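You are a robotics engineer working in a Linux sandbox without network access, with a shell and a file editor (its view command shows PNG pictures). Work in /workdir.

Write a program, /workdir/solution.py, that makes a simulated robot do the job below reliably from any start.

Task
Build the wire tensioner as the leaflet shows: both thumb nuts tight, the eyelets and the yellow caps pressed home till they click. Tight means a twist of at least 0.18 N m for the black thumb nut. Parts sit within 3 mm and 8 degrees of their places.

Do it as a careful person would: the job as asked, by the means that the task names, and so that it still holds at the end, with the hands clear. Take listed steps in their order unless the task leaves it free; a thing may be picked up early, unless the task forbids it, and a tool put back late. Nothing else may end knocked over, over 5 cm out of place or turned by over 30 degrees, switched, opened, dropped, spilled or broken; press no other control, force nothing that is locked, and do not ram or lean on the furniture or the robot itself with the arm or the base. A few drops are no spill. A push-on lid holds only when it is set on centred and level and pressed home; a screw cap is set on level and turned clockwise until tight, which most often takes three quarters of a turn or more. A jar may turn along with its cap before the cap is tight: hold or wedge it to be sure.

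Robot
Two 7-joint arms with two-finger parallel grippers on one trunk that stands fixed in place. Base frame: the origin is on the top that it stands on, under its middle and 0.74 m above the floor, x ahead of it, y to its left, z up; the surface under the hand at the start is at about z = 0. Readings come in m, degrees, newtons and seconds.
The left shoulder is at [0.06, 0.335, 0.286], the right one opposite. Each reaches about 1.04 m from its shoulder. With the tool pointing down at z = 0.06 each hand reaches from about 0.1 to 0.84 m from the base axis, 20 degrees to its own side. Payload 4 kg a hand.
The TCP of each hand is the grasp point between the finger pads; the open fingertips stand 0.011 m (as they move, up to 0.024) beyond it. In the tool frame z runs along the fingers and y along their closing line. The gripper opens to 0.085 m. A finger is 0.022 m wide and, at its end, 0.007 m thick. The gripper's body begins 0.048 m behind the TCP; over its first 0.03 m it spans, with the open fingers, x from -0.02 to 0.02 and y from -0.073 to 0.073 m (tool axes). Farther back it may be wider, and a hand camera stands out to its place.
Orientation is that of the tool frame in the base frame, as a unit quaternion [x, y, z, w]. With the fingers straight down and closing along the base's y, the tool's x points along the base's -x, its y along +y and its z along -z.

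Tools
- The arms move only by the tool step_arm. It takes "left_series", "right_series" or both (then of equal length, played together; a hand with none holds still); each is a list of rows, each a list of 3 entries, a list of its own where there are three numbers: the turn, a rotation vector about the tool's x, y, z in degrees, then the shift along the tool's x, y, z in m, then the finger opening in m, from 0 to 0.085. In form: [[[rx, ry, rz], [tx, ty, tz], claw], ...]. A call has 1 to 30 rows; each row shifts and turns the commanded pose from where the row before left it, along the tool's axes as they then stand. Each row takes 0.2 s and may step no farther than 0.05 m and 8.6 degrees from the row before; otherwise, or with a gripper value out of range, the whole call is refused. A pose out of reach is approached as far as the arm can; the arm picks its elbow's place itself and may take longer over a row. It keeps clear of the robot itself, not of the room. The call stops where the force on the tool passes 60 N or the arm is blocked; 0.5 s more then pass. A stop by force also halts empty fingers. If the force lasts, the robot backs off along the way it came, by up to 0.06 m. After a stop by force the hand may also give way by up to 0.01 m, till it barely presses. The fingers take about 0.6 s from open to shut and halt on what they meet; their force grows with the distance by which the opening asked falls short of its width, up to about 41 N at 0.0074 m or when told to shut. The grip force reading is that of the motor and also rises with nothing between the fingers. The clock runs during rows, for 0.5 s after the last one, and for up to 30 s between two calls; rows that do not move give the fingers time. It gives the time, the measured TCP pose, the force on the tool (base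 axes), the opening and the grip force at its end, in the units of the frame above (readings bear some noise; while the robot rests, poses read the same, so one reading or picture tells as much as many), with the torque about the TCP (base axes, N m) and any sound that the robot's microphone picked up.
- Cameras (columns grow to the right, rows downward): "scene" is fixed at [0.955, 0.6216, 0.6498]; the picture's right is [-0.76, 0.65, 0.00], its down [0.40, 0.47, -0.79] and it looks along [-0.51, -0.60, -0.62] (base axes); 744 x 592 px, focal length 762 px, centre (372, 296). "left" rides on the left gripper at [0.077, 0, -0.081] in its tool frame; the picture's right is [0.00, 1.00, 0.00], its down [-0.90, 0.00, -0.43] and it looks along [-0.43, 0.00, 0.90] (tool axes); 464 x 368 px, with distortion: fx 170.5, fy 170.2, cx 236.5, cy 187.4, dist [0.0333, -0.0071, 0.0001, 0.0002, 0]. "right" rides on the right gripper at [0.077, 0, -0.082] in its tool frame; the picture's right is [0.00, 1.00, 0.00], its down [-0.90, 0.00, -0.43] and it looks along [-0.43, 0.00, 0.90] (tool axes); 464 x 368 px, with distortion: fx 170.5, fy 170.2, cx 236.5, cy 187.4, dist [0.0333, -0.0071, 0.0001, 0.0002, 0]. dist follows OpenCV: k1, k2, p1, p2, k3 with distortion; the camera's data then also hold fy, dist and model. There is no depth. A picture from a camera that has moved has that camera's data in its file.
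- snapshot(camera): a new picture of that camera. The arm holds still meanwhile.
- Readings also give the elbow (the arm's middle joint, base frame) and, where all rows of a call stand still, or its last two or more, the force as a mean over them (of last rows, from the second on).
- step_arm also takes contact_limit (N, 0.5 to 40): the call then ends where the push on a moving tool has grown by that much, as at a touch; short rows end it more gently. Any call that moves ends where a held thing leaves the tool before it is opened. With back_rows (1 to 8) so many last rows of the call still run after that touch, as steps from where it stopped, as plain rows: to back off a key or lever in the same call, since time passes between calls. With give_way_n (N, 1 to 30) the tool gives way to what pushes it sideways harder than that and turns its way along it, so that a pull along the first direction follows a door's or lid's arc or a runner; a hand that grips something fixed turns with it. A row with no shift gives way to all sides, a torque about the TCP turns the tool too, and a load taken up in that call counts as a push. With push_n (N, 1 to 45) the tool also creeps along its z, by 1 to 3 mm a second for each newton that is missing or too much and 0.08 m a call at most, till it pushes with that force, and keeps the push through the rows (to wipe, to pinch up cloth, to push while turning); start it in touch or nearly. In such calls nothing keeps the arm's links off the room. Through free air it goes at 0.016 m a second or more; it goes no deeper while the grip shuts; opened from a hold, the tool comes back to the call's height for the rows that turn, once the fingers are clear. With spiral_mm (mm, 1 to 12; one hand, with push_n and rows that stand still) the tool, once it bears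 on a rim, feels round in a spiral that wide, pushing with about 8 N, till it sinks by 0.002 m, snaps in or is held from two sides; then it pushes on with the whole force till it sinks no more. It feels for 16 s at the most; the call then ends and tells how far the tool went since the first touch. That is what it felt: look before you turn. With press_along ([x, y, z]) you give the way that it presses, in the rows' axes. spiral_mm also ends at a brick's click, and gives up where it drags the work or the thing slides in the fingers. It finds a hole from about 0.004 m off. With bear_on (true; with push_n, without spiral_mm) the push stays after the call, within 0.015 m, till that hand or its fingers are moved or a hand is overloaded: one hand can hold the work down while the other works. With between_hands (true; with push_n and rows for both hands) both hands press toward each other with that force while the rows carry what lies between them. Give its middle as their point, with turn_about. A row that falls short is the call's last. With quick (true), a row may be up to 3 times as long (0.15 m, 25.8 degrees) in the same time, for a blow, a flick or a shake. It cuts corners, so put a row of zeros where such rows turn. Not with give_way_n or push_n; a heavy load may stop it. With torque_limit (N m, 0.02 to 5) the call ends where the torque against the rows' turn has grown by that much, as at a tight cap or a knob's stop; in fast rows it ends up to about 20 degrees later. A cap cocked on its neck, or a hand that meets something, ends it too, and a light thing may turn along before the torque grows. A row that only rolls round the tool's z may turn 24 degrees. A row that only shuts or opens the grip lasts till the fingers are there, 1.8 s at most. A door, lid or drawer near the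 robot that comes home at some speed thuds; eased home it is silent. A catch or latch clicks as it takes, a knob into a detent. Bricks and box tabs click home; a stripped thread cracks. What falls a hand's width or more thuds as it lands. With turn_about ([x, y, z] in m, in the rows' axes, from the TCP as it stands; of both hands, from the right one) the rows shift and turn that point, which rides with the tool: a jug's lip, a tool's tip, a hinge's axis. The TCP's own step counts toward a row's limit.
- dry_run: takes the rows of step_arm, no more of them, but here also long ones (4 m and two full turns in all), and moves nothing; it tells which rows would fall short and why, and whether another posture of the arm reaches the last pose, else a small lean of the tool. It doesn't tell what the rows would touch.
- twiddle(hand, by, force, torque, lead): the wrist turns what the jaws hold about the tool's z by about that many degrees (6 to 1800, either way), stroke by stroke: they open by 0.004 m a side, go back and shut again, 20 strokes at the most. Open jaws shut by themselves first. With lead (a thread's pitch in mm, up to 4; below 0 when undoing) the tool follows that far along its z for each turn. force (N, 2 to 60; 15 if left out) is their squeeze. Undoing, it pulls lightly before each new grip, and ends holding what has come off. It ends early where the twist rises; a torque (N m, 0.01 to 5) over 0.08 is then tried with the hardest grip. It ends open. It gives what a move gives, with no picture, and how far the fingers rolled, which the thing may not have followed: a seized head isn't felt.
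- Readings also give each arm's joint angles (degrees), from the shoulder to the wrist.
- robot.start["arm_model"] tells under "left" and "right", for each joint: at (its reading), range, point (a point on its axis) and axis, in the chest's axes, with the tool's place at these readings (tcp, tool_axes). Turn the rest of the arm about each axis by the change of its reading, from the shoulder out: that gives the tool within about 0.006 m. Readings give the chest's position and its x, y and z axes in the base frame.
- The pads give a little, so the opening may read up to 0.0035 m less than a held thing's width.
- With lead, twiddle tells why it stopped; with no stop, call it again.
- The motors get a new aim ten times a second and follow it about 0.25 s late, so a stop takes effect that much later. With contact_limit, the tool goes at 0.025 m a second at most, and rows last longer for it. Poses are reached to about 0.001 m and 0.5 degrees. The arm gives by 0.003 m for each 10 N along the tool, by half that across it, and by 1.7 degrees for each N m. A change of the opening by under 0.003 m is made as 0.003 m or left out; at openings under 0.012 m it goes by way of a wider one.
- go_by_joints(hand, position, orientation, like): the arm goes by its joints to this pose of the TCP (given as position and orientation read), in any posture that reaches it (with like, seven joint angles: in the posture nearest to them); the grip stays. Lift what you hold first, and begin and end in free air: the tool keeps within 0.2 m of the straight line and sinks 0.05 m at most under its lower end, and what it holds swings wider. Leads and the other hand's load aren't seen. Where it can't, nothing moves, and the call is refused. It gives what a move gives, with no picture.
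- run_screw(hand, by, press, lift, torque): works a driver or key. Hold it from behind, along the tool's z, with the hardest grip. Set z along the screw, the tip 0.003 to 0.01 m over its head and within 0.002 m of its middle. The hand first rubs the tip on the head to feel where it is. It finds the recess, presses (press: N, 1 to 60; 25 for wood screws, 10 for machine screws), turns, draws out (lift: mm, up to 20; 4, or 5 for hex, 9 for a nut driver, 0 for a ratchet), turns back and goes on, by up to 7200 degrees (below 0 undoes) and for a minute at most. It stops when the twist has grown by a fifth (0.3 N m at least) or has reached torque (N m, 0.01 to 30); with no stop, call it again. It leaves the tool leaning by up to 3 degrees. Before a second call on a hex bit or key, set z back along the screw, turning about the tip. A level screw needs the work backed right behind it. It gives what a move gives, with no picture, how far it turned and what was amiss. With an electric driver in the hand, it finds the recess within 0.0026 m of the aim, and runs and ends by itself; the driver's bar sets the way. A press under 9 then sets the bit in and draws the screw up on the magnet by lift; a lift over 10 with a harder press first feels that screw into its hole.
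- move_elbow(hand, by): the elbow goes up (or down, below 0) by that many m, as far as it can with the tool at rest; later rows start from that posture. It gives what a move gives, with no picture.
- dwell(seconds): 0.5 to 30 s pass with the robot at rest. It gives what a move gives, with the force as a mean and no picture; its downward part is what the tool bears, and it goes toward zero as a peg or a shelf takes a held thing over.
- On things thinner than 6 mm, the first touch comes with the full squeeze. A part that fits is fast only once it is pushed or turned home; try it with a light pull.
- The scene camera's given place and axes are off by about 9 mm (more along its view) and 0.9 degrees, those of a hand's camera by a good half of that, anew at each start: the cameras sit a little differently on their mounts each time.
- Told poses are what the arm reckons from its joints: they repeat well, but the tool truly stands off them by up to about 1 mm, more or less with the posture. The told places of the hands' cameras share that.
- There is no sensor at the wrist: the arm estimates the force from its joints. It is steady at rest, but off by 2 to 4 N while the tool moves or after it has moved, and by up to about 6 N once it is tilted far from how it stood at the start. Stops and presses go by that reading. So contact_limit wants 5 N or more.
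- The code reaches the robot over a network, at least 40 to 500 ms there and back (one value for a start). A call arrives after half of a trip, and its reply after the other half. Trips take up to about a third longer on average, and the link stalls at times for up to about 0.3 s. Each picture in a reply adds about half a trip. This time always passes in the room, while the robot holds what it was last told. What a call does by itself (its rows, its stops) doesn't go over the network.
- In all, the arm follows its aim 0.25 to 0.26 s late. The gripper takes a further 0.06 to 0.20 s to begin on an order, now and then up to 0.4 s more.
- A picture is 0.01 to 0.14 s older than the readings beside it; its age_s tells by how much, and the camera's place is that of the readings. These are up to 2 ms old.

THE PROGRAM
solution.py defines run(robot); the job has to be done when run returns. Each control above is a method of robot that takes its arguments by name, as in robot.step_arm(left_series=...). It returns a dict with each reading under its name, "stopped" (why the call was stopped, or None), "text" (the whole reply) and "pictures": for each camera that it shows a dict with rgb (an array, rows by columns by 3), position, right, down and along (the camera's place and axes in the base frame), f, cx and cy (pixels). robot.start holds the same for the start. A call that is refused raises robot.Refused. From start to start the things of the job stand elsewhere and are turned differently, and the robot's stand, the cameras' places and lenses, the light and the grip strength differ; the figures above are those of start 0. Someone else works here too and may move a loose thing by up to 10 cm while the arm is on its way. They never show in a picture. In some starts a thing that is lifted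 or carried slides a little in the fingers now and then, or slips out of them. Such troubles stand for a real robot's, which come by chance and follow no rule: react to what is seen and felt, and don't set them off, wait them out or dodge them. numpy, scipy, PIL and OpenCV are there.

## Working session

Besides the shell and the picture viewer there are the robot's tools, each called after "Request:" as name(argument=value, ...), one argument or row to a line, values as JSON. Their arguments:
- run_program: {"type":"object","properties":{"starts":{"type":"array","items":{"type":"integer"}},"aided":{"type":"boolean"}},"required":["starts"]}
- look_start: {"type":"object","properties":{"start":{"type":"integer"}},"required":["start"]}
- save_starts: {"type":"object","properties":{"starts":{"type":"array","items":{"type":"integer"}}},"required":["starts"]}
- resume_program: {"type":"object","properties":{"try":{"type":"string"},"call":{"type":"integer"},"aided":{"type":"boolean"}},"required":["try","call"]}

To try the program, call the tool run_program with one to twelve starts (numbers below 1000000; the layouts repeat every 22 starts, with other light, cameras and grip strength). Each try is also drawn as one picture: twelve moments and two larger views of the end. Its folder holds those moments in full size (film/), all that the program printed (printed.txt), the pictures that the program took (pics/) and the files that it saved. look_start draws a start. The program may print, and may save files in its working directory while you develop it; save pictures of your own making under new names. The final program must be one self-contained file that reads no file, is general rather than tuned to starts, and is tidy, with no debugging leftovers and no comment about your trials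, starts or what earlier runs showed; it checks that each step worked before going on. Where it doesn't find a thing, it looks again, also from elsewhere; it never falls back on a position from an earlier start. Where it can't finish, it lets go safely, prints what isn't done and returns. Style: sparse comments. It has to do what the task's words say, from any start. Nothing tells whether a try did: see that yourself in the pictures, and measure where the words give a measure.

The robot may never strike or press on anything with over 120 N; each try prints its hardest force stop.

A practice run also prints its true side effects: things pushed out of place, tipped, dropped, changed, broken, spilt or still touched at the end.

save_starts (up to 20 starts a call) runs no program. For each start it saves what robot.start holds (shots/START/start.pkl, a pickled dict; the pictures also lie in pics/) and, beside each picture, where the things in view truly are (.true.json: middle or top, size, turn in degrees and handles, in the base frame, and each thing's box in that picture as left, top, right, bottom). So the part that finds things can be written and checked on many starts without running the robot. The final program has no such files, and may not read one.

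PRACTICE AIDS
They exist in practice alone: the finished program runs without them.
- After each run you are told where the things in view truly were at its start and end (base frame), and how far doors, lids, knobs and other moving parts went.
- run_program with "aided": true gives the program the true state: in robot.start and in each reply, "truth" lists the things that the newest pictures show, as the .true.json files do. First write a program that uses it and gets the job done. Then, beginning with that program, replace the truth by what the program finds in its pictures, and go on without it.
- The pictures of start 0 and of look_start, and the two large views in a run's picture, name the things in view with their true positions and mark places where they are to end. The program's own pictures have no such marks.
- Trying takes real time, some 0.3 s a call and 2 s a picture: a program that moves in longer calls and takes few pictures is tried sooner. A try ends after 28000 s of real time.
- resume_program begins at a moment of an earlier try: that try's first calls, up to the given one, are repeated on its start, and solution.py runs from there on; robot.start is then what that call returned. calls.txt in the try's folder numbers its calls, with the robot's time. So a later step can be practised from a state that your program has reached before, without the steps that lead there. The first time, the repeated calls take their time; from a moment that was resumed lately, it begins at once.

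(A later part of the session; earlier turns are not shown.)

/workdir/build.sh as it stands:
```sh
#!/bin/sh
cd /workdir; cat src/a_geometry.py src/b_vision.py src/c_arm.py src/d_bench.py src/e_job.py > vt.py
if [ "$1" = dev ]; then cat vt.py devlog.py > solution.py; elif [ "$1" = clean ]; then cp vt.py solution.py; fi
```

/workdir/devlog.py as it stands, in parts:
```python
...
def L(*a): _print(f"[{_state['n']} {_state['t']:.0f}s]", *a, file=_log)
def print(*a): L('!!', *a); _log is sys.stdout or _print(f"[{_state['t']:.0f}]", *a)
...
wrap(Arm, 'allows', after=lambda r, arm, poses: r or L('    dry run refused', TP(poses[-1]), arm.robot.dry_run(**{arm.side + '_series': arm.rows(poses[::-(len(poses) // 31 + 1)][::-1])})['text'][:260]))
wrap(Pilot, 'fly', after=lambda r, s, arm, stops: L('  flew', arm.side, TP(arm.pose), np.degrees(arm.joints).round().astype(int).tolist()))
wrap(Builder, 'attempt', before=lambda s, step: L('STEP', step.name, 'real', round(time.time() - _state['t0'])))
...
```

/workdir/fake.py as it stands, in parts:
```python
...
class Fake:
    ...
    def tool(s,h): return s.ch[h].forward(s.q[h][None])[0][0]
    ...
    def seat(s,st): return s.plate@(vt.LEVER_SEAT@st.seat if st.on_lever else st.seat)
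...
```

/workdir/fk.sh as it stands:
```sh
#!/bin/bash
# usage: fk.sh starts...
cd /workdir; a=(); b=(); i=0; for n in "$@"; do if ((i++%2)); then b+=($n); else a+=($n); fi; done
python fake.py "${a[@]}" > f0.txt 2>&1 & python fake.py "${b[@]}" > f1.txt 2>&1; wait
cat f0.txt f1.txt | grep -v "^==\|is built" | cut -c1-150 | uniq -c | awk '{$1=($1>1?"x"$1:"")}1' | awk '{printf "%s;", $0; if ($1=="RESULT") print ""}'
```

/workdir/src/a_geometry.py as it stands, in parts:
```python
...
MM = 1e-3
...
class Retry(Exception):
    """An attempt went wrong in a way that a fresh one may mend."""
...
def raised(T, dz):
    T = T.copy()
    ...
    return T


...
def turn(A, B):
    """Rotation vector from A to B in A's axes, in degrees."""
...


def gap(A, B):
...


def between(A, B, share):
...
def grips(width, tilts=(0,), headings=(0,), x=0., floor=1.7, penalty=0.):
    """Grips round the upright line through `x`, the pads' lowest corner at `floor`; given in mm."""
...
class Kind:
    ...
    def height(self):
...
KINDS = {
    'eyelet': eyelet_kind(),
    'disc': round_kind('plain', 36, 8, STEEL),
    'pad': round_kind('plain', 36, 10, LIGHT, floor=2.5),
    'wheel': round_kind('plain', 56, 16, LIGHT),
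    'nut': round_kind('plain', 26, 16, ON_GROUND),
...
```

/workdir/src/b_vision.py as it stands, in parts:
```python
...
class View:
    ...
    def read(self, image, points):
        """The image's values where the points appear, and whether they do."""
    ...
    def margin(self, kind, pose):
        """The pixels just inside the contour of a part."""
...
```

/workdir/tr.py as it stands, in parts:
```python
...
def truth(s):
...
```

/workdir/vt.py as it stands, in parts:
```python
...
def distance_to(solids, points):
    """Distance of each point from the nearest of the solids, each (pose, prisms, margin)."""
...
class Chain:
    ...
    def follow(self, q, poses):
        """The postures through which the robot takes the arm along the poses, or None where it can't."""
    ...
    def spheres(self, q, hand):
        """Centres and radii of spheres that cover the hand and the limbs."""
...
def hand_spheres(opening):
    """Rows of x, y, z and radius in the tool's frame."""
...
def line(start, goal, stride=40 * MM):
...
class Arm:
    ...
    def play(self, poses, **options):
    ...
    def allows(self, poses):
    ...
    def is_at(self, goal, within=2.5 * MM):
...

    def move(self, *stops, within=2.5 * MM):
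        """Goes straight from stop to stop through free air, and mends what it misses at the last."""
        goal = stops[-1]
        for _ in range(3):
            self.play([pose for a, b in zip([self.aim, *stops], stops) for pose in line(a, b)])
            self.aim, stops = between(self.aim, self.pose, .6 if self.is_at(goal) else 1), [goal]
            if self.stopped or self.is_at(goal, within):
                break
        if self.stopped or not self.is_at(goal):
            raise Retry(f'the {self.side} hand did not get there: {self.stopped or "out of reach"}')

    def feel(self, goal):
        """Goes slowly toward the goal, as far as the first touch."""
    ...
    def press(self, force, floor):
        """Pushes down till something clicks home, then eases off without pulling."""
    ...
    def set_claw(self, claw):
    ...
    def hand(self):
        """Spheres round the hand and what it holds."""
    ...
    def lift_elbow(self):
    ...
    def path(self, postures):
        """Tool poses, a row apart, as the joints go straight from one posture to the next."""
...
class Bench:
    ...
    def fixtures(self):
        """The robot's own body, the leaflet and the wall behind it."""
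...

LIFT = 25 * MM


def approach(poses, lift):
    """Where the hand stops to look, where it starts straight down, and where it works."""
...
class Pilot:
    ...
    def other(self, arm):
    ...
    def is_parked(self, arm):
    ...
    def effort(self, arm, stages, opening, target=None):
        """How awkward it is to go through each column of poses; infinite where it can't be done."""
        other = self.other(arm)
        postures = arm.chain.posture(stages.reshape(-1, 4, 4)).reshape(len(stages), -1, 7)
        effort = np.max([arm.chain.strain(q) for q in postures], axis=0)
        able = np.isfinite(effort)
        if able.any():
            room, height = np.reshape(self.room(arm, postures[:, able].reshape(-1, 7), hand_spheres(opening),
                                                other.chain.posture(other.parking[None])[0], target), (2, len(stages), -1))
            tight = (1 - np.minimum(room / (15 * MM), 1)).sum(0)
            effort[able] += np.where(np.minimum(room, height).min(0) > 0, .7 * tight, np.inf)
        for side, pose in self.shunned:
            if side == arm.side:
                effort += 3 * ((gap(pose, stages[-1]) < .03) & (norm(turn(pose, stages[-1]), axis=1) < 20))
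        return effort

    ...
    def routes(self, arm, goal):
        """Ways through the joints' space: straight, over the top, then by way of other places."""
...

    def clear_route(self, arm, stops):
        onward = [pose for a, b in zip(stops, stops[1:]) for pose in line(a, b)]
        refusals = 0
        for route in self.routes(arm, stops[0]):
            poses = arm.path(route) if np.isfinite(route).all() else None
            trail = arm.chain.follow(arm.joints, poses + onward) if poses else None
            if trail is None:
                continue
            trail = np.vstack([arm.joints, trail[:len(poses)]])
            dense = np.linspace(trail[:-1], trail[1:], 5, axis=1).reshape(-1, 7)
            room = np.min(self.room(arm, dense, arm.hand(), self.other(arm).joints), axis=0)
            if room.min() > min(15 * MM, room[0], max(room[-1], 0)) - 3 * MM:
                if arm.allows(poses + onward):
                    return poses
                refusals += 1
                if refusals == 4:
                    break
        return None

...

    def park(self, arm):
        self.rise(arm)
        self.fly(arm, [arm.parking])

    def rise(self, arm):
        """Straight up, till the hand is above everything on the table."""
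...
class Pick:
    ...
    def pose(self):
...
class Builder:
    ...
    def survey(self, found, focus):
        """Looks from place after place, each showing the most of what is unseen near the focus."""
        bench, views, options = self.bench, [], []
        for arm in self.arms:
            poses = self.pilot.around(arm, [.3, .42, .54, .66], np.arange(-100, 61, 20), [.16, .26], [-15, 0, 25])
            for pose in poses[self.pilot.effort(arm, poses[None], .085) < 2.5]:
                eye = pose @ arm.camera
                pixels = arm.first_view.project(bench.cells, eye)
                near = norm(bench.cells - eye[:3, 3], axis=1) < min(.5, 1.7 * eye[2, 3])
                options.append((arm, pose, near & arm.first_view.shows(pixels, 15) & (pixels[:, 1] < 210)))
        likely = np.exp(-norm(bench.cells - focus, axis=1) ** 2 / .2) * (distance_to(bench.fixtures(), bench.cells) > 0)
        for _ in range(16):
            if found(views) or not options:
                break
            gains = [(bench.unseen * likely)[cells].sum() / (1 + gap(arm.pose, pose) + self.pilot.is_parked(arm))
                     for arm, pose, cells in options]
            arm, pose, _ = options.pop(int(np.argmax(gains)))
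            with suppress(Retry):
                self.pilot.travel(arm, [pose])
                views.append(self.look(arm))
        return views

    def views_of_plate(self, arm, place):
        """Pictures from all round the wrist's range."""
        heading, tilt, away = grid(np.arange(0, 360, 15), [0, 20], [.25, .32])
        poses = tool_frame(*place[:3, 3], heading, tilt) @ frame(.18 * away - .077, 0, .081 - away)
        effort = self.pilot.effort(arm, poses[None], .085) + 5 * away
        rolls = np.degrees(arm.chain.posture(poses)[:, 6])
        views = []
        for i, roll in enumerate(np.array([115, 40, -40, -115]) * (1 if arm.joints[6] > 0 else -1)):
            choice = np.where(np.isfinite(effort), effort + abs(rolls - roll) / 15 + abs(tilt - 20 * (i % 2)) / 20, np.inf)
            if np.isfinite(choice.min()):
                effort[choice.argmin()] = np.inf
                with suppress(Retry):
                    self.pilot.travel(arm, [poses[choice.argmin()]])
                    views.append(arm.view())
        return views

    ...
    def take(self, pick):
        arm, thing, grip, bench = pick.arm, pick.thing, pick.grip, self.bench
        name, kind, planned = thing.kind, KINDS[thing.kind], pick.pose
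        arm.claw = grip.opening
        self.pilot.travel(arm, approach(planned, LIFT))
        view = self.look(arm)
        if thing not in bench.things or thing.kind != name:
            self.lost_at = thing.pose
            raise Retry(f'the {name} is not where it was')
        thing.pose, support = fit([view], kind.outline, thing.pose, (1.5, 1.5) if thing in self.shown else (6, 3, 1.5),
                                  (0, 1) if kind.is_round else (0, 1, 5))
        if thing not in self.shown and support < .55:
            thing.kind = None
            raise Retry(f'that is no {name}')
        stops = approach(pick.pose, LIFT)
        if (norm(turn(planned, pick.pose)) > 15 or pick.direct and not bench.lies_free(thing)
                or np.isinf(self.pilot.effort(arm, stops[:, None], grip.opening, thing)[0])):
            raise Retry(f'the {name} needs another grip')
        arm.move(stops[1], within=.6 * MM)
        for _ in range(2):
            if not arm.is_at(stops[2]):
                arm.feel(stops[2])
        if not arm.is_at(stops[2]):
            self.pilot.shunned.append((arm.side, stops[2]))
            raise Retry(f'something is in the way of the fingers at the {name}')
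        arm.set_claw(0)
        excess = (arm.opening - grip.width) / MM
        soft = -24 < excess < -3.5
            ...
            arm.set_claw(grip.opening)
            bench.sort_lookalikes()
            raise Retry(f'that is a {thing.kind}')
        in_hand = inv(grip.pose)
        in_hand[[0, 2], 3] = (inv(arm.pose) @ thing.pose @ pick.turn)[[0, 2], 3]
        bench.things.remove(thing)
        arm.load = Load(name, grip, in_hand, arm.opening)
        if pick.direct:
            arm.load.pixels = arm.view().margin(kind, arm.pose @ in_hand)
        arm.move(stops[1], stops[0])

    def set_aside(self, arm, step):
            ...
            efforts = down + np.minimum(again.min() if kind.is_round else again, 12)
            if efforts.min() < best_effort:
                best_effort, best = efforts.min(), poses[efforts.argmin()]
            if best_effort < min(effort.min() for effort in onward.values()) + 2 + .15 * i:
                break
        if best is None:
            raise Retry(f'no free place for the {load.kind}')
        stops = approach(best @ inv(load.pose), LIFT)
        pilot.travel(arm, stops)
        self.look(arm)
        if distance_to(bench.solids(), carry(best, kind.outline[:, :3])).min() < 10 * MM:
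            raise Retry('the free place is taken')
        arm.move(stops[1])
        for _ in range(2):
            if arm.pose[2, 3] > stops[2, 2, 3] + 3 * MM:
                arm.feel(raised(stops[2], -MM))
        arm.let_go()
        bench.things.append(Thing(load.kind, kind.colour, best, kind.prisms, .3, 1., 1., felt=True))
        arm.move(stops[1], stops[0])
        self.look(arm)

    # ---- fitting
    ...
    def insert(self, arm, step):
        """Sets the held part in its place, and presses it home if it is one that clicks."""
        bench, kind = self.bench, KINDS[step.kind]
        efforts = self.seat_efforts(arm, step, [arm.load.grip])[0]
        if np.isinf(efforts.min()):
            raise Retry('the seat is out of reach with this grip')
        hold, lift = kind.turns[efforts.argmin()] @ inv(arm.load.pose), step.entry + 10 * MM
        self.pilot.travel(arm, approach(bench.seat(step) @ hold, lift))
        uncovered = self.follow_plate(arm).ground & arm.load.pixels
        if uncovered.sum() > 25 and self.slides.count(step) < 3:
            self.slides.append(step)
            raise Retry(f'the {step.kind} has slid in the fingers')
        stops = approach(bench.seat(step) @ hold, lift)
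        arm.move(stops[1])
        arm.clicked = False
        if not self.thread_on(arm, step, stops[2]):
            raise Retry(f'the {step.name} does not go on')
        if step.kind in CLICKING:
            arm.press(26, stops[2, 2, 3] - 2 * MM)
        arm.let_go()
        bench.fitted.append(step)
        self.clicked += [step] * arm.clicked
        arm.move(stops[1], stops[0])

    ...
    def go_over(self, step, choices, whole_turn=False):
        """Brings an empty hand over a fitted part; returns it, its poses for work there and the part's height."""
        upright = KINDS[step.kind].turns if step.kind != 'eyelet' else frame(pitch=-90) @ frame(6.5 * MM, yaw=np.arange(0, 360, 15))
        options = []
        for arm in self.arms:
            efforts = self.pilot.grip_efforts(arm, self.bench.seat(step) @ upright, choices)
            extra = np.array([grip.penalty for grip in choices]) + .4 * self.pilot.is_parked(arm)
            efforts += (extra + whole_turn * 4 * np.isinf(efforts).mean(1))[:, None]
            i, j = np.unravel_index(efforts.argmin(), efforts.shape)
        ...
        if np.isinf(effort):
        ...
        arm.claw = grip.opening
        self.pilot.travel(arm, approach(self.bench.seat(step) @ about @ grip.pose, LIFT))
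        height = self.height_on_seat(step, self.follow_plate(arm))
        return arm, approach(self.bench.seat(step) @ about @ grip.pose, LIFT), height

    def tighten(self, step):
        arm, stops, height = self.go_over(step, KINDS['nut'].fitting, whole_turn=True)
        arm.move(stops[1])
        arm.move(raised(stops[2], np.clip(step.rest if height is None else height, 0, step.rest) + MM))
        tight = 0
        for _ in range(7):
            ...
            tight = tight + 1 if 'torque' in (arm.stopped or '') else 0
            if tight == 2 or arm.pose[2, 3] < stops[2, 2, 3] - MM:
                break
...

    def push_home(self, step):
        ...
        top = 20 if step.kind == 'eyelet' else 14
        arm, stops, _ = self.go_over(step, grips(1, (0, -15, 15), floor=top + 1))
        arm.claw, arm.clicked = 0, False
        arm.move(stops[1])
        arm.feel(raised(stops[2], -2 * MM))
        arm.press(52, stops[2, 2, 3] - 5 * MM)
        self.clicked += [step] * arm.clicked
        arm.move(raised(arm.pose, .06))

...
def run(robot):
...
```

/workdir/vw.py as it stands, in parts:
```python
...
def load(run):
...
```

```bash
cd /workdir && cat > t_fix.py <<'E'
import fake,vt,sys,numpy as np
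from vt import *
class F2(fake.Fake):
    def check(s,h):
        n=len(s.bad); super().check(h)
        if len(s.bad)>n and s.bad[-1][2]=='fix':
            b=vt.Bench(); b.leaflet=s.leaflet; c,r=s.ch[h].spheres(s.q[h][None],vt.hand_spheres(s.open[h]))
            D=np.array([distance_to([(P,p,0)],c)[0]-r for P,p,_ in b.fixtures()]); i,j=np.unravel_index(D.argmin(),D.shape)
            print(round(s.t,1),h,'solid',i,'sphere',j-len(r),c[0,j].round(3),np.degrees(s.q[h]).round(),s.tool(h)[:3,3].round(3),round(D.min()*1e3))
            if len(s.bad)>7: sys.exit()
        if s.t>100: sys.exit()
vt.run(F2(int(sys.argv[1])))
E
for n in 16 19 0; do python t_fix.py $n; done
```

```text
no clear way for the right arm
57.3 right solid 5 sphere -6 [ 0.405 -0.414  0.512] [-13.  58. -39. 101. -59.  12. 123.] [ 0.597 -0.02   0.072] -34
57.5 right solid 5 sphere -6 [ 0.43  -0.491  0.406] [-22.  74. -55. 101. -59.   1. 138.] [ 0.601 -0.008  0.049] -111
58.4 right solid 5 sphere -6 [ 0.431 -0.492  0.403] [-22.  75. -56. 101. -59.   1. 138.] [ 0.601 -0.008  0.047] -112
58.6 right solid 5 sphere -6 [ 0.431 -0.493  0.399] [-22.  75. -56. 101. -59.   1. 138.] [ 0.601 -0.008  0.044] -113
58.8 right solid 5 sphere -6 [ 0.432 -0.493  0.395] [-23.  76. -56. 101. -58.   0. 138.] [ 0.601 -0.008  0.041] -113
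59.0 right solid 5 sphere -6 [ 0.433 -0.494  0.391] [-23.  76. -56. 101. -58.   0. 139.] [ 0.601 -0.008  0.038] -114
59.2 right solid 5 sphere -6 [ 0.433 -0.495  0.388] [-23.  77. -56. 101. -58.  -0. 139.] [ 0.601 -0.008  0.035] -115
59.4 right solid 5 sphere -6 [ 0.434 -0.496  0.384] [-23.  77. -56. 100. -58.  -0. 139.] [ 0.601 -0.008  0.033] -116
66.5 left solid 1 sphere -6 [-0.061 -0.037  0.453] [ 109.   66.   43.  111.   67.   23. -154.] [ 0.397 -0.09   0.054] -28
67.4 left solid 1 sphere -6 [-0.063 -0.039  0.447] [ 109.   67.   43.  110.   67.   23. -155.] [ 0.397 -0.09   0.048] -29
68.3 left solid 1 sphere -6 [-0.063 -0.04   0.444] [ 109.   67.   43.  110.   67.   22. -155.] [ 0.397 -0.09   0.045] -30
68.5 left solid 1 sphere -6 [-0.064 -0.041  0.441] [ 110.   68.   43.  110.   67.   22. -156.] [ 0.397 -0.09   0.043] -30
68.7 left solid 1 sphere -7 [-0.043  0.018  0.413] [ 110.   68.   43.  110.   67.   22. -156.] [ 0.397 -0.09   0.04 ] -31
68.9 left solid 1 sphere -7 [-0.044  0.018  0.413] [ 110.   68.   43.  110.   67.   22. -156.] [ 0.397 -0.09   0.039] -31
69.8 left solid 1 sphere -7 [-0.044  0.018  0.413] [ 110.   68.   43.  110.   67.   22. -156.] [ 0.397 -0.09   0.039] -31
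70.7 left solid 1 sphere -7 [-0.044  0.018  0.413] [ 110.   68.   43.  110.   67.   22. -156.] [ 0.397 -0.09   0.039] -31
72.3 right solid 1 sphere -6 [-0.041  0.042  0.455] [106.  66.  49. 136. -31. -22. -54.] [ 0.408 -0.05   0.049] -9
73.2 right solid 1 sphere -7 [-0.023 -0.017  0.425] [106.  66.  49. 136. -31. -22. -54.] [ 0.408 -0.05   0.047] -9
73.4 right solid 1 sphere -7 [-0.023 -0.016  0.423] [106.  66.  48. 136. -31. -22. -54.] [ 0.408 -0.05   0.044] -10
73.6 right solid 1 sphere -7 [-0.022 -0.015  0.421] [106.  67.  48. 135. -31. -23. -55.] [ 0.408 -0.05   0.041] -10
73.8 right solid 1 sphere -7 [-0.022 -0.014  0.418] [106.  67.  48. 135. -31. -23. -55.] [ 0.408 -0.05   0.038] -10
74.0 right solid 1 sphere -7 [-0.021 -0.013  0.416] [106.  68.  47. 135. -32. -23. -55.] [ 0.408 -0.05   0.035] -11
74.2 right solid 1 sphere -7 [-0.021 -0.012  0.413] [105.  68.  47. 135. -32. -23. -56.] [ 0.408 -0.05   0.033] -11
74.4 right solid 1 sphere -7 [-0.02  -0.011  0.411] [105.  69.  47. 135. -32. -23. -56.] [ 0.408 -0.05   0.03 ] -11
```

```bash
cd /workdir && cat > ed.py <<'E'
G,V,A,B,J=[f'/workdir/src/{n}.py' for n in ('a_geometry','b_vision','c_arm','d_bench','e_job')]
def sub(path, old, new, count=1):
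    s=open(path).read()
    assert s.count(old)==count, (s.count(old), path, old)
    open(path,'w').write(s.replace(old,new))
def cut(path, first, nxt, new):
    s=open(path).read(); a=s.index(first); b=s.index(nxt,a+1)
    open(path,'w').write(s[:a]+new+s[b:])
E
python - <<'E'
from ed import *
sub(J,'''                effort += 3 * ((gap(pose, stages[-1]) < .03) & (norm(turn(pose, stages[-1]), axis=1) < 20))
''','''                effort += 3 * ((gap(pose, stages) < .03) & (abs(stages - pose).max((2, 3)) < .3)).any(0)
''')
cut(J,"    def clear_route(self","    def park(self",'''    def clear_route(self, arm, goal, onward):
        others, refusals = self.other(arm).joints, 0
        for route in self.routes(arm, goal):
            poses = arm.path(route) if np.isfinite(route).all() else None
            trail = arm.chain.follow(arm.joints, poses + onward) if poses else None
            if trail is None or onward and self.room(arm, trail[len(poses):], NO_HAND, others)[0].min() < -10 * MM:
                continue
            trail = np.vstack([arm.joints, trail[:len(poses)]])
            dense = np.linspace(trail[:-1], trail[1:], 5, axis=1).reshape(-1, 7)
            room = np.min(self.room(arm, dense, arm.hand(), others), axis=0)
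            if room.min() > min(15 * MM, room[0], max(room[-1], 0)) - 3 * MM:
                if arm.allows(poses + onward):
                    return poses
                refusals += 1
                if refusals == 4:
                    break
        return None

    def travel(self, arm, goal, then=None):
        """Takes the hand through free air to the goal, such that it can `then` go straight on."""
        if not self.is_parked(self.other(arm)):
            self.park(self.other(arm))
        self.fly(arm, goal, [] if then is None else line(goal, then))

    def fly(self, arm, goal, onward):
        try:
            poses = self.clear_route(arm, goal, onward)
            if poses is None:
                arm.lift_elbow()
                poses = self.clear_route(arm, goal, onward)
            if poses is None:
                raise Retry(f'no clear way for the {arm.side} arm')
            arm.play(poses)
            arm.aim = arm.pose
            if arm.stopped or gap(arm.pose, goal) > .02:
                raise Retry(f'the {arm.side} arm was held up: {arm.stopped}')
            if not arm.is_at(goal):
                arm.move(goal)
            arm.lift_elbow()
        except Retry:
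            self.shunned.append((arm.side, goal))
            raise

''')
sub(J,"self.fly(arm, [arm.parking])","self.fly(arm, arm.parking, [])")
sub(J,"LIFT = 25 * MM\n","LIFT = 25 * MM\nNO_HAND = np.empty((0, 4))\n")
sub(J,"self.pilot.travel(arm, [pose])","self.pilot.travel(arm, pose)")
sub(J,"self.pilot.travel(arm, [poses[choice.argmin()]])","self.pilot.travel(arm, poses[choice.argmin()])")
sub(J,"self.pilot.travel(arm, approach(planned, LIFT))","self.pilot.travel(arm, approach(planned, LIFT)[0])")
sub(J,"        arm.move(stops[1], within=.6 * MM)\n","        self.pilot.travel(arm, *stops[1:])\n")
sub(J,'''margin(kind, arm.pose @ in_hand)
        arm.move(stops[1], stops[0])
''','''margin(kind, arm.pose @ in_hand)
        self.pilot.rise(arm)
''')
sub(J,"        pilot.travel(arm, stops)\n","        pilot.travel(arm, stops[0])\n")
sub(J,'''is taken')
        arm.move(stops[1])
''','''is taken')
        pilot.travel(arm, *stops[1:])
''')
sub(J,'''felt=True))
        arm.move(stops[1], stops[0])
''','''felt=True))
        arm.move(stops[1])
        pilot.travel(arm, stops[0])
''')
sub(J,"self.pilot.travel(arm, approach(bench.seat(step) @ hold, lift))","self.pilot.travel(arm, approach(bench.seat(step) @ hold, lift)[0])")
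sub(J,'''        arm.move(stops[1])
        arm.clicked = False
''','''        self.pilot.travel(arm, *stops[1:])
        arm.clicked = False
''')
sub(J,'''        arm.move(stops[1], stops[0])
''','''        arm.move(stops[1])
        self.pilot.travel(arm, stops[0])
''')
sub(J,"self.pilot.travel(arm, approach(self.bench.seat(step) @ about @ grip.pose, LIFT))","self.pilot.travel(arm, approach(self.bench.seat(step) @ about @ grip.pose, LIFT)[0])")
sub(J,'''        return arm, approach(self.bench.seat(step) @ about @ grip.pose, LIFT), height
''','''        stops = approach(self.bench.seat(step) @ about @ grip.pose, LIFT)
        self.pilot.travel(arm, *stops[1:])
        return arm, stops[2], height
''')
sub(J,'''"""Brings an empty hand over a fitted part; returns it, its poses for work there and the part's height."""''','''"""Brings an empty hand over a fitted part; returns it, its pose for work there and the part's height."""''')
sub(J,'''        arm, stops, height = self.go_over(step, KINDS['nut'].fitting, whole_turn=True)
        arm.move(stops[1])
        arm.move(raised(stops[2], np.clip(step.rest if height is None else height, 0, step.rest) + MM))
''','''        arm, seated, height = self.go_over(step, KINDS['nut'].fitting, whole_turn=True)
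        arm.move(raised(seated, np.clip(step.rest if height is None else height, 0, step.rest) + MM), within=.5 * MM)
''')
sub(J,"arm.pose[2, 3] < stops[2, 2, 3] - MM:","arm.pose[2, 3] < seated[2, 3] - MM:")
sub(J,'''        arm, stops, _ = self.go_over(step, grips(1, (0, -15, 15), floor=top + 1))
        arm.claw, arm.clicked = 0, False
        arm.move(stops[1])
        arm.feel(raised(stops[2], -2 * MM))
        arm.press(52, stops[2, 2, 3] - 5 * MM)
''','''        arm, seated, _ = self.go_over(step, grips(1, (0, -15, 15), floor=top + 1))
        arm.set_claw(0)
        arm.clicked = False
        arm.feel(raised(seated, -2 * MM))
        arm.press(52, seated[2, 3] - 5 * MM)
''')
cut(A,"    def move(self","        if self.stopped or not self.is_at(goal):",'''    def move(self, goal, within=2.5 * MM):
        """Goes straight through free air, and mends what it misses."""
        for _ in range(3):
            self.play(line(self.aim, goal))
            self.aim = between(self.aim, self.pose, .6 if self.is_at(goal) else 1)
            if self.stopped or self.is_at(goal, within):
                break
''')
sub('devlog.py',"after=lambda r, s, arm, stops: L('  flew'","after=lambda r, s, arm, *a: L('  flew'")
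E
./build.sh; time ./fk.sh $(seq 0 21)
```

```text
x16 no clear way for the right arm; not done: eyelet in the OUT slot, lower steel disc, lower pad, upper pad, upper steel disc, tension wheel, thumb nut over the discs, thumb nut over th; RESULT 0 FAILED t 118 calls 65 pics 18 cpu 33 [];
 RESULT 2 ok t 877 calls 386 pics 79 cpu 27 [];
 no clear way for the left arm; the lever needs another grip; RESULT 4 ok t 1067 calls 432 pics 79 cpu 33 [];
 RESULT 6 ok t 954 calls 413 pics 84 cpu 29 [];
 RESULT 8 ok t 1064 calls 483 pics 94 cpu 33 [];
 no clear way for the left arm; RESULT 10 ok t 916 calls 399 pics 82 cpu 31 [];
 RESULT 12 ok t 1029 calls 440 pics 90 cpu 36 [];
 the lever needs another grip;x2 the pulley on the plate does not go on; RESULT 14 ok t 1112 calls 524 pics 92 cpu 33 [];
x3 no clear way for the right arm; RESULT 16 ok t 1065 calls 495 pics 100 cpu 42 [];
 no clear way for the left arm; RESULT 18 ok t 1037 calls 438 pics 85 cpu 36 [];
 RESULT 20 ok t 926 calls 419 pics 85 cpu 30 [];
x2 the eyelet needs another grip;x5 the fingers missed the eyelet; the eyelet needs another grip; the lever needs another grip; RESULT 1 ok t 1026 calls 451 pics 91 cpu 33 [];
x16 found no lever that can be taken and fitted; not done: dancer arm, pulley on the plate, pulley on the dancer arm, cap over the plate pulley, cap on the pivot, cap on the dancer arm; RESULT 3 FAILED t 746 calls 279 pics 67 cpu 27 [];
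x4 no clear way for the left arm; RESULT 5 ok t 1082 calls 461 pics 94 cpu 40 [];
 RESULT 7 ok t 961 calls 416 pics 87 cpu 28 [];
 RESULT 9 ok t 979 calls 438 pics 87 cpu 31 [];
 no clear way for the right arm;x8 the upper steel disc does not go on; RESULT 11 ok t 1522 calls 825 pics 126 cpu 50 [];
 RESULT 13 ok t 983 calls 437 pics 85 cpu 30 [];
x16 found no nut that can be taken and fitted; not done: thumb nut over the wheel, dancer arm, pulley on the plate, pulley on the dancer arm, cap over the plate pulley, cap on the pivot, cap on the; RESULT 15 FAILED t 1013 calls 458 pics 132 cpu 55 [];
x2 the thumb nut over the wheel does not go on;x16 found no cap that can be taken and fitted; not done: cap on the dancer arm; RESULT 17 FAILED t 1148 calls 566 pics 122 cpu 41 [];
 no clear way for the left arm; RESULT 19 ok t 1033 calls 478 pics 96 cpu 36 [];
x2 no clear way for the left arm; the left arm was held up: None;x14 no clear way for the left arm; not done: dancer arm, pulley on the plate, pulley on the dancer arm, cap over the plate pulley, cap on the pivot, cap on the dancer arm; RESULT 21 FAILED t 930 calls 332 pics 60 cpu 51 [(925, 'left', 'plate', -9), (886, 'left', 'short')];
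real	7m3.742s
user	12m25.231s
sys	0m36.414s
```

```bash
cd /workdir && (LOG=1 python fake.py 0 > l0.txt; LOG=1 python fake.py 3 > l3.txt;  LOG=1 python fake.py 17 > l17.txt) & cd /workdir; LOG=1 python fake.py 21 > l21.txt; LOG=1 python fake.py 15 > l15.txt; wait; for n in 0 21; do echo "--- $n"; grep -n -B14 -m1 'no clear' l$n.txt | cut -c1-200; grep -A8 -m1 'no clear' l$n.txt | cut -c1-200; done
```

```text
--- 0
40-[51 94s]     plate (466.0,101.9,0.1 y-9.0) [] uncovered 0 lever 
41-[53 101s]     move_elbow {'by': 0.2} (347.8,85.4,59.5 y-9.0) F [0, 0, 0.0] op 0.021823529411764707 q [22, 65, -38, 69, -174, -74, 120] []
42-[53 101s]   flew right (348,85,60 h-9 t-35) [22, 65, -38, 69, -174, -74, 120]
43-[55 104s]     feel touch [0. 0. 2.] F 0.0
44-[55 104s]     threaded True [0. 0. 4.] rest 4.0 entry 9.0
45-[59 107s]     step_arm {} (347.9,85.3,40.5 y-9.0) F [0, 0, np.float64(13.333760248886545)] op 0.021823529411764707 q  ['heard: snap']
46-[60 108s]     press 26 True 6.0/7 6.0/13 6.0/20 2.0/13 2.0/3
47-[60 108s]     let go, part at (323.8,89.1,23.1 y108.6)
48-[64 118s]     move_elbow {'by': 0.2} (347.9,85.3,114.5 y-9.1) F [0, 0, 0.0] op 0.035 q [41, 40, -23, 90, -162, -54, 101] []
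49-[64 118s]   flew right (348,85,114 h-9 t0) [41, 40, -23, 90, -162, -54, 101]
50-[65 118s]     plate (466.0,102.0,-0.0 y-9.0) [] uncovered  lever 
51-[65 118s]     height 0.1
52-[65 118s] STEP eyelet in the OUT slot real 9
53-[65 118s]   pick left eyelet (74.0,-55.9,0.0 y48.0) (78,-60,26 h-42 t-30) aside e6.3 s0.93 w0.69
54:[65 118s] !! no clear way for the right arm
[65 118s] !! no clear way for the right arm
[65 118s] STEP eyelet in the OUT slot real 10
[65 118s]   pick left eyelet (74.0,-55.9,0.0 y48.0) (78,-60,26 h-42 t-30) aside e6.3 s0.93 w0.69
[65 118s] !! no clear way for the right arm
[65 118s] STEP eyelet in the OUT slot real 12
[65 118s]   pick left eyelet (74.0,-55.9,0.0 y48.0) (78,-60,26 h-42 t-30) aside e6.3 s0.93 w0.69
[65 118s] !! no clear way for the right arm
[65 118s] STEP eyelet in the OUT slot real 13
[65 118s]   pick left eyelet (74.0,-55.9,0.0 y48.0) (78,-60,26 h-42 t-30) aside e6.3 s0.93 w0.69
--- 21
100-[129 216s]   flew right (260,125,148 h60 t0) [51, 37, -25, 89, 18, 58, -21]
101-[130 216s]     plate (295.0,50.0,-0.0 y-90.0) [] uncovered  lever 
102-[130 216s]     height -0.2
103-[130 216s] STEP lower pad real 13
104-[130 216s]   pick left pad (443.9,391.3,0.0 y0.0) (444,391,25 h15 t0) direct e2.8 s0.84 w0.99
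105-[131 221s]   flew right (272,-588,250 h-50 t0) [-37, 7, 16, 110, -2, 63, 4]
106-[131 221s]     dry run refused (444,391,105 h15 t0) would fall short
107-[131 221s]     dry run refused (444,391,105 h15 t0) would fall short
108-[131 221s]     dry run refused (444,391,105 h15 t0) would fall short
109-[131 221s]     dry run refused (444,391,105 h15 t0) would fall short
110-[131 221s]     dry run refused (444,391,105 h15 t0) would fall short
111-[131 221s]     dry run refused (444,391,105 h15 t0) would fall short
112-[131 221s]     dry run refused (444,391,105 h15 t0) would fall short
113-[131 221s]     dry run refused (444,391,105 h15 t0) would fall short
114:[131 221s] !! no clear way for the left arm
[131 221s] !! no clear way for the left arm
[131 221s] STEP lower pad real 14
[131 221s]   pick left pad (443.9,391.3,0.0 y0.0) (444,391,25 h-15 t0) direct e2.8 s0.84 w0.99
[134 233s]     move_elbow {'by': 0.2} (443.8,391.3,105.1 y-14.9) F [0, 0, 0.0] op 0.049 q [7, 28, 22, 115, 164, -40, -140] []
[134 233s]   flew left (444,391,105 h-15 t0) [7, 28, 22, 115, 164, -40, -140]
[137 239s]     move_elbow {'by': 0.2} (442.0,389.0,50.2 y-15.1) F [0, 0, 0.0] op 0.049 q [7, 35, 23, 118, 155, -32, -132] []
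[137 239s]   flew left (442,389,50 h-15 t0) [7, 35, 23, 118, 155, -32, -132]
[138 241s]     feel free [-0.  -0.   0.1] F 0.0
[141 244s]   took (442.0,389.0,0.0 y0.0) s0.66 op 25.0 in hand [-0.   0.   0.1]
```

```bash
cd /workdir && sed -n 24,40p l0.txt | cut -c1-170; echo; grep "flew left\|elbow" l21.txt | sed -n 1,36p | cut -c1-150 | grep flew
```

```text
[31 56s]   took (154.9,-18.1,0.0 y91.1) s0.93 op 21.8 in hand [ 0.  0. -0.]
[32 60s]   flew right (424,-50,107 h0 t0) [39, 34, 3, 101, -2, 46, -35]
[34 61s]   flew right (424,-50,52 h0 t-15) [31, 46, -2, 89, -8, 58, -27]
[35 64s]     feel touch [ 0. -0.  1.] F 0.0
[35 64s]     let go, part at (425.0,-50.0,0.0 y-0.0)
[38 67s]   flew right (424,-50,108 h0 t0) [40, 34, 3, 101, -2, 46, -35]
[39 67s]   aside (424,-50,108 h0 t0)
[39 67s]   pick right eyelet (425.1,-49.9,0.0 y-0.2) (408,-50,24 h-0 t55) direct e2.4 s0.94 w0.88
[41 75s]     move_elbow {'by': 0.2} (382.0,-49.7,95.0 y-0.2) F [0, 0, 0.0] op 0.035 q [105, 45, 56, 134, -1, -3, -64] []
[41 75s]   flew right (382,-50,95 h-0 t40) [105, 45, 56, 134, -1, -3, -64]
[44 83s]     move_elbow {'by': 0.2} (407.7,-49.8,49.3 y0.0) F [0, 0, 0.0] op 0.035 q [88, 55, 22, 135, -60, -41, -19] []
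[44 83s]   flew right (408,-50,49 h0 t55) [88, 55, 22, 135, -60, -41, -19]
[45 85s]     feel free [-0.1  0.   0. ] F 0.0
[48 88s]   took (425.0,-49.8,0.0 y-0.0) s0.94 op 21.8 in hand [-0.   0.   0.1]
[50 94s]     move_elbow {'by': 0.2} (347.9,85.3,114.5 y-9.1) F [0, 0, 0.0] op 0.021823529411764707 q [42, 40, -22, 90, -162, -54, 101] []
[50 94s]   flew right (348,85,114 h-9 t0) [42, 40, -22, 90, -162, -54, 101]
[51 94s]     plate (466.0,101.9,0.1 y-9.0) [] uncovered 0 lever 

[5 12s]   flew left (332,68,169 h-150 t-0) [28, 21, -20, 111, 10, 50, 96]
[7 15s]   flew left (304,84,169 h-90 t0) [39, 16, -7, 116, 3, 48, 42]
[9 19s]   flew left (273,60,169 h-15 t0) [57, 15, 6, 117, -2, 47, -34]
[11 21s]   flew left (219,29,148 h15 t20) [94, 19, 17, 123, 22, 42, -109]
[13 25s]   flew left (271,588,250 h50 t0) [-9, 9, 48, 111, -7, 63, 10]
[69 122s]   flew left (176,-266,108 h-19 t0) [84, 50, 12, 66, -10, 65, -53]
[71 123s]   flew left (176,-266,52 h-19 t-15) [75, 61, 6, 55, -18, 74, -46]
[75 132s]   flew left (451,76,108 h-120 t0) [23, 36, -15, 99, 12, 47, 77]
[77 133s]   flew left (450,76,52 h-120 t-15) [41, 42, -3, 100, 24, 44, 59]
[81 139s]   flew left (451,76,108 h-120 t-0) [23, 36, -15, 99, 12, 47, 77]
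[84 147s]   flew left (457,87,108 h60 t0) [46, 35, 23, 100, -17, 48, -76]
[86 149s]   flew left (457,87,52 h60 t-35) [12, 48, 2, 97, -42, 56, -39]
[92 162s]   flew left (345,-35,101 h-90 t40) [-4, 45, -49, 127, 40, -3, 21]
[95 166s]   flew left (345,-61,56 h-90 t55) [9, 55, -23, 130, 57, -40, 15]
[110 182s]   flew left (345,-35,101 h-90 t40) [13, 36, -23, 128, 82, -21, -25]
[113 191s]   flew left (271,588,250 h50 t0) [-18, 8, 37, 111, 175, -63, -173]
[134 233s]   flew left (444,391,105 h-15 t0) [7, 28, 22, 115, 164, -40, -140]
[137 239s]   flew left (442,389,50 h-15 t0) [7, 35, 23, 118, 155, -32, -132]
[143 252s]   flew left (260,125,149 h-45 t0) [64, 12, 22, 129, 173, -41, -173]
[146 260s]   flew left (260,125,94 h-45 t0) [63, 20, 22, 134, 164, -29, -163]
```

```bash
cd /workdir && for n in 3 15 17; do echo "--- $n"; grep BEAR l$n.txt | cut -c1-420;  grep -B9 -m1 'found no' l$n.txt | cut -c1-170; done; python - <<'E'
from tr import truth
for n in (3,15,17): print(n,[(t['name'].split()[-1],round(t['centre'][0]*1e3),round(t['centre'][1]*1e3)) for t in truth(n)])
E
```

```text
--- 3
[24 53s] BEARINGS (569.4,-84.0,0.0 y2.4) eyelet 519,-241; eyelet 420,62; pulley 419,-11; cap 396,-128; cap 368,-246; pad 493,-20; disc 319,240; disc 256,255; nut 157,100; nut 139,-4; pad 405,217; lever 180,-301; cap 269,-301; pulley 344,-319; wheel 463,140
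[239 524s]     height 6.0
[240 526s]   flew right (325,12,80 h45 t0) [42, 35, -14, 107, 13, 40, -19]
[242 592s]     twiddle {'by': 800} (325.0,12.1,60.0 y45.0) F [0, 0, 0.0] op 0.0385 q [43, 37, -14, 108, 14, 37, -20] []
[243 658s]     twiddle {'by': 800} (325.0,12.1,57.8 y45.0) F [0, 0, 0.0] op 0.0385 q [43, 38, -13, 108, 14, 36, -20] []
[244 707s]     twiddle {'by': 800} (325.0,12.1,56.2 y45.0) F [0, 0, 0.0] op 0.0385 q [43, 38, -13, 108, 14, 36, -20] []
[245 719s]     twiddle {'by': 90} (325.0,12.1,56.2 y45.0) F [0, 0, 0.0] op 0.0385 q [43, 38, -13, 108, 14, 36, -20] []
[248 721s]     plate (294.9,0.1,0.0 y-90.1) [] uncovered  lever 
[248 721s]     height -0.0
[248 721s] STEP dancer arm real 21
[248 721s] !! found no lever that can be taken and fitted
--- 15
[23 51s] BEARINGS (424.7,100.0,0.0 y0.0) lever 51,-157; eyelet 161,-88; pulley 230,-119; cap 330,-178; cap 269,98; cap 372,10; nut -36,315; eyelet 309,262; pad 135,442; disc 191,366; nut 310,199; pulley 353,-94; disc 286,438; pad 338,358; wheel 358,111
[297 551s]     move_elbow {'by': 0.2} (187.7,38.7,100.3 y71.0) F [0, 0, 0.0] op 0.03900000000000001 q [87, 29, 22, 115, 163, -40, -163] []
[297 551s]   flew right (188,39,100 h71 t0) [87, 29, 22, 115, 163, -40, -163]
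[299 618s]     twiddle {'by': 800} (187.8,38.7,79.9 y71.2) F [0, 0, 0.0] op 0.0385 q [86, 31, 21, 116, 162, -36, -162] []
[300 683s]     twiddle {'by': 800} (187.8,38.7,77.7 y71.2) F [0, 0, 0.0] op 0.0385 q [86, 32, 21, 116, 161, -36, -161] []
[301 732s]     twiddle {'by': 800} (187.8,38.7,76.2 y71.2) F [0, 0, 0.0] op 0.0385 q [86, 32, 21, 116, 161, -36, -161] []
[302 744s]     twiddle {'by': 90} (187.8,38.7,76.2 y71.2) F [0, 0, 0.0] op 0.0385 q [86, 32, 21, 116, 161, -36, -161] []
[305 746s]     plate (157.9,115.9,0.1 y86.1) [] uncovered  lever 
[305 746s]     height -0.3
[305 746s] STEP thumb nut over the wheel real 29
[305 746s] !! found no nut that can be taken and fitted
--- 17
[31 61s] BEARINGS (520.4,215.9,0.0 y89.7) eyelet 622,32; cap 459,53; lever 758,-226; nut 450,166; pad 403,71; cap 753,-123; disc 546,23; wheel 283,-110; pad 293,-237; pulley 523,151; nut 341,56; pulley 837,-169; eyelet 931,83; disc 343,112; cap 764,203
[496 1067s]     feel touch [0. 0. 2.] F 0.0
[496 1067s]     threaded True [-2.2  0.9  1.6] rest 1.6 entry 8.0
[500 1071s]     step_arm {} (511.4,-239.3,47.6 y-8.0) F [0, 0, np.float64(21.33332070511822)] op 0.01586470588235294 q  ['heard: snap']
[501 1071s]     press 26 True 3.6/7 3.6/13 3.6/20 2.0/21 2.0/3
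[501 1071s]     let go, part at (511.3,-239.3,22.0 y-8.0)
[504 1074s]   flew right (514,-240,121 h-8 t0) [26, 34, 22, 100, -16, 50, -4]
[505 1074s]     plate (536.0,-167.0,-0.0 y-143.0) [] uncovered  lever (0.1,0.0,0.0 y-0.1)
[505 1074s]     height 0.1
[505 1074s] STEP cap on the dancer arm real 32
[505 1074s] !! found no cap that can be taken and fitted
3 [('plate', 295, 0), ('disc', 319, 240), ('pad', 404, 215), ('pad', 491, -19), ('disc', 256, 255), ('wheel', 463, 140), ('arm', 180, -301), ('pulley', 419, -11), ('pulley', 345, -321), ('nut', 139, -4), ('nut', 157, 100), ('cap', 368, -246), ('cap', 396, -128), ('cap', 269, -301), ('eyelet', 420, 62), ('eyelet', 519, -241)]
15 [('plate', 158, 116), ('disc', 192, 366), ('disc', 287, 438), ('wheel', 358, 111), ('arm', 50, -157), ('pulley', 353, -95), ('pulley', 230, -119), ('nut', -35, 315), ('nut', 310, 199), ('cap', 372, 9), ('cap', 330, -179), ('cap', 269, 98), ('eyelet', 161, -88), ('eyelet', 309, 262), ('leaflet', 520, 110)]
17 [('plate', 536, -167), ('disc', 546, 23), ('pad', 404, 71), ('pad', 295, -236), ('disc', 343, 112), ('wheel', 283, -110), ('arm', 758, -226), ('pulley', 522, 151), ('pulley', 837, -169), ('nut', 450, 166), ('nut', 341, 56), ('cap', 764, 203), ('cap', 456, 63), ('cap', 753, -123), ('eyelet', 622, 32), ('eyelet', 931, 83)]
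```

```bash
cd /workdir && python - <<'E'
import pickle
s=pickle.load(open('shots/0/start.pkl','rb')); print(s['arm_model']['left']['range'])
import numpy as np
print(np.array([[*pickle.load(open(f'shots/{n}/start.pkl','rb'))[h+'_joint angles']] for n in range(22) for h in('left','right')]).round()[:,[0,2,4,5]].T.astype(int))
E
cat runs/014_start*/log.txt | grep flew | sed 's/.*) //' | tr -d '[],' | awk '{print $3,$5,$6}' | sort -k3 -n | uniq | head -12 | tr '\n' ';'; echo; grep -n "cap" l17.txt | grep -v BEAR | cut -c1-150 | head; grep -A12 -m1 'found no' l17.txt | cut -c1-130
```

```text
[[-175.0, 175.0], [-126.0, 126.0], [-175.0, 175.0], [2.0, 145.0], [-175.0, 175.0], [-117.0, 117.0], [-175.0, 175.0]]
[[  0 -13  18  46  23 -28 -52  -6  -4 -22   2 -36 -56  37 -40 -13 -39  14
  110  18  -7  -1 -41   4 -14  10   6  34   3  -7 -21  49   2  -1  -4 -16
   23   0  31   0   5 -29 -20   0]
 [-32 -46  47  -1 -22 -64 -88 -43 -42 -62 -33 -74 -92  -7 -80 -48 -76 -28
   74 -23 -30 -38 -84 -36 -32 -30 -30  59 -38 -43  20  -1 -25 -38 -28 -53
   54 -37  -8  38 -14 -66 -39 -38]
 [ 10  15 -22   0   5  16  34  23  23  29  18  34  34   2  24  16  38  12
   36  10  13  15  39  14  13  13  11 -27  14  14  -5   0   6  12   5  25
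  -24  14   5 -19   2  28  14  12]
 [ 73  69  78  78  79  82  88  74  74  83  73  79  90  74  80  70  76  77
   94  74  68  68  85  74  66  71  71  78  75  74  83  70  78  76  78  79
   84  69  93  74  80  85  70  84]]
69 168 -64;-1 63 -60;27 154 -57;-11 42 -50;24 -12 -50;-7 77 -47;12 -17 -43;12 -16 -42;12 -17 -42;13 -16 -42;14 -16 -42;15 -15 -42;
306:[436 990s] STEP cap over the plate pulley real 29
307:[436 990s]   pick right cap (456.0,63.0,0.0 y0.0) (456,63,26 h45 t0) direct e1.2 s0.78 w0.76
323:[457 1012s] STEP cap on the pivot real 30
324:[457 1012s]   pick right cap (753.0,-123.0,0.0 y0.0) (750,-124,28 h15 t15) aside e3.6 s0.94 w0.96
335:[471 1031s]   pick right cap (450.0,0.1,0.0 y0.0) (450,0,26 h45 t0) direct e1.0 s0.75 w1.00
354:[505 1074s] STEP cap on the dancer arm real 32
355:[505 1074s] !! found no cap that can be taken and fitted
356:[505 1074s] STEP cap on the dancer arm real 32
359:[509 1079s] !! found no cap that can be taken and fitted
360:[509 1079s] STEP cap on the dancer arm real 33
[505 1074s] !! found no cap that can be taken and fitted
[505 1074s] STEP cap on the dancer arm real 32
[506 1076s]   flew right (566,-150,260 h20 t-15) [26, 46, 16, 48, -10, 102, 6]
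[508 1079s]   flew right (678,-109,260 h20 t25) [28, 33, 15, 76, -13, 47, 10]
[509 1079s] !! found no cap that can be taken and fitted
[509 1079s] STEP cap on the dancer arm real 33
[510 1081s]   flew right (566,-151,260 h20 t-15) [25, 46, 16, 48, -10, 102, 6]
[512 1083s]   flew right (678,-109,260 h20 t25) [28, 33, 15, 76, -13, 47, 9]
[513 1083s] !! found no cap that can be taken and fitted
[513 1083s] STEP cap on the dancer arm real 33
[514 1086s]   flew right (566,-150,260 h20 t-15) [25, 46, 16, 48, -10, 102, 6]
[516 1088s]   flew right (679,-109,260 h20 t25) [28, 33, 15, 76, -12, 47, 9]
[517 1088s] !! found no cap that can be taken and fitted
```

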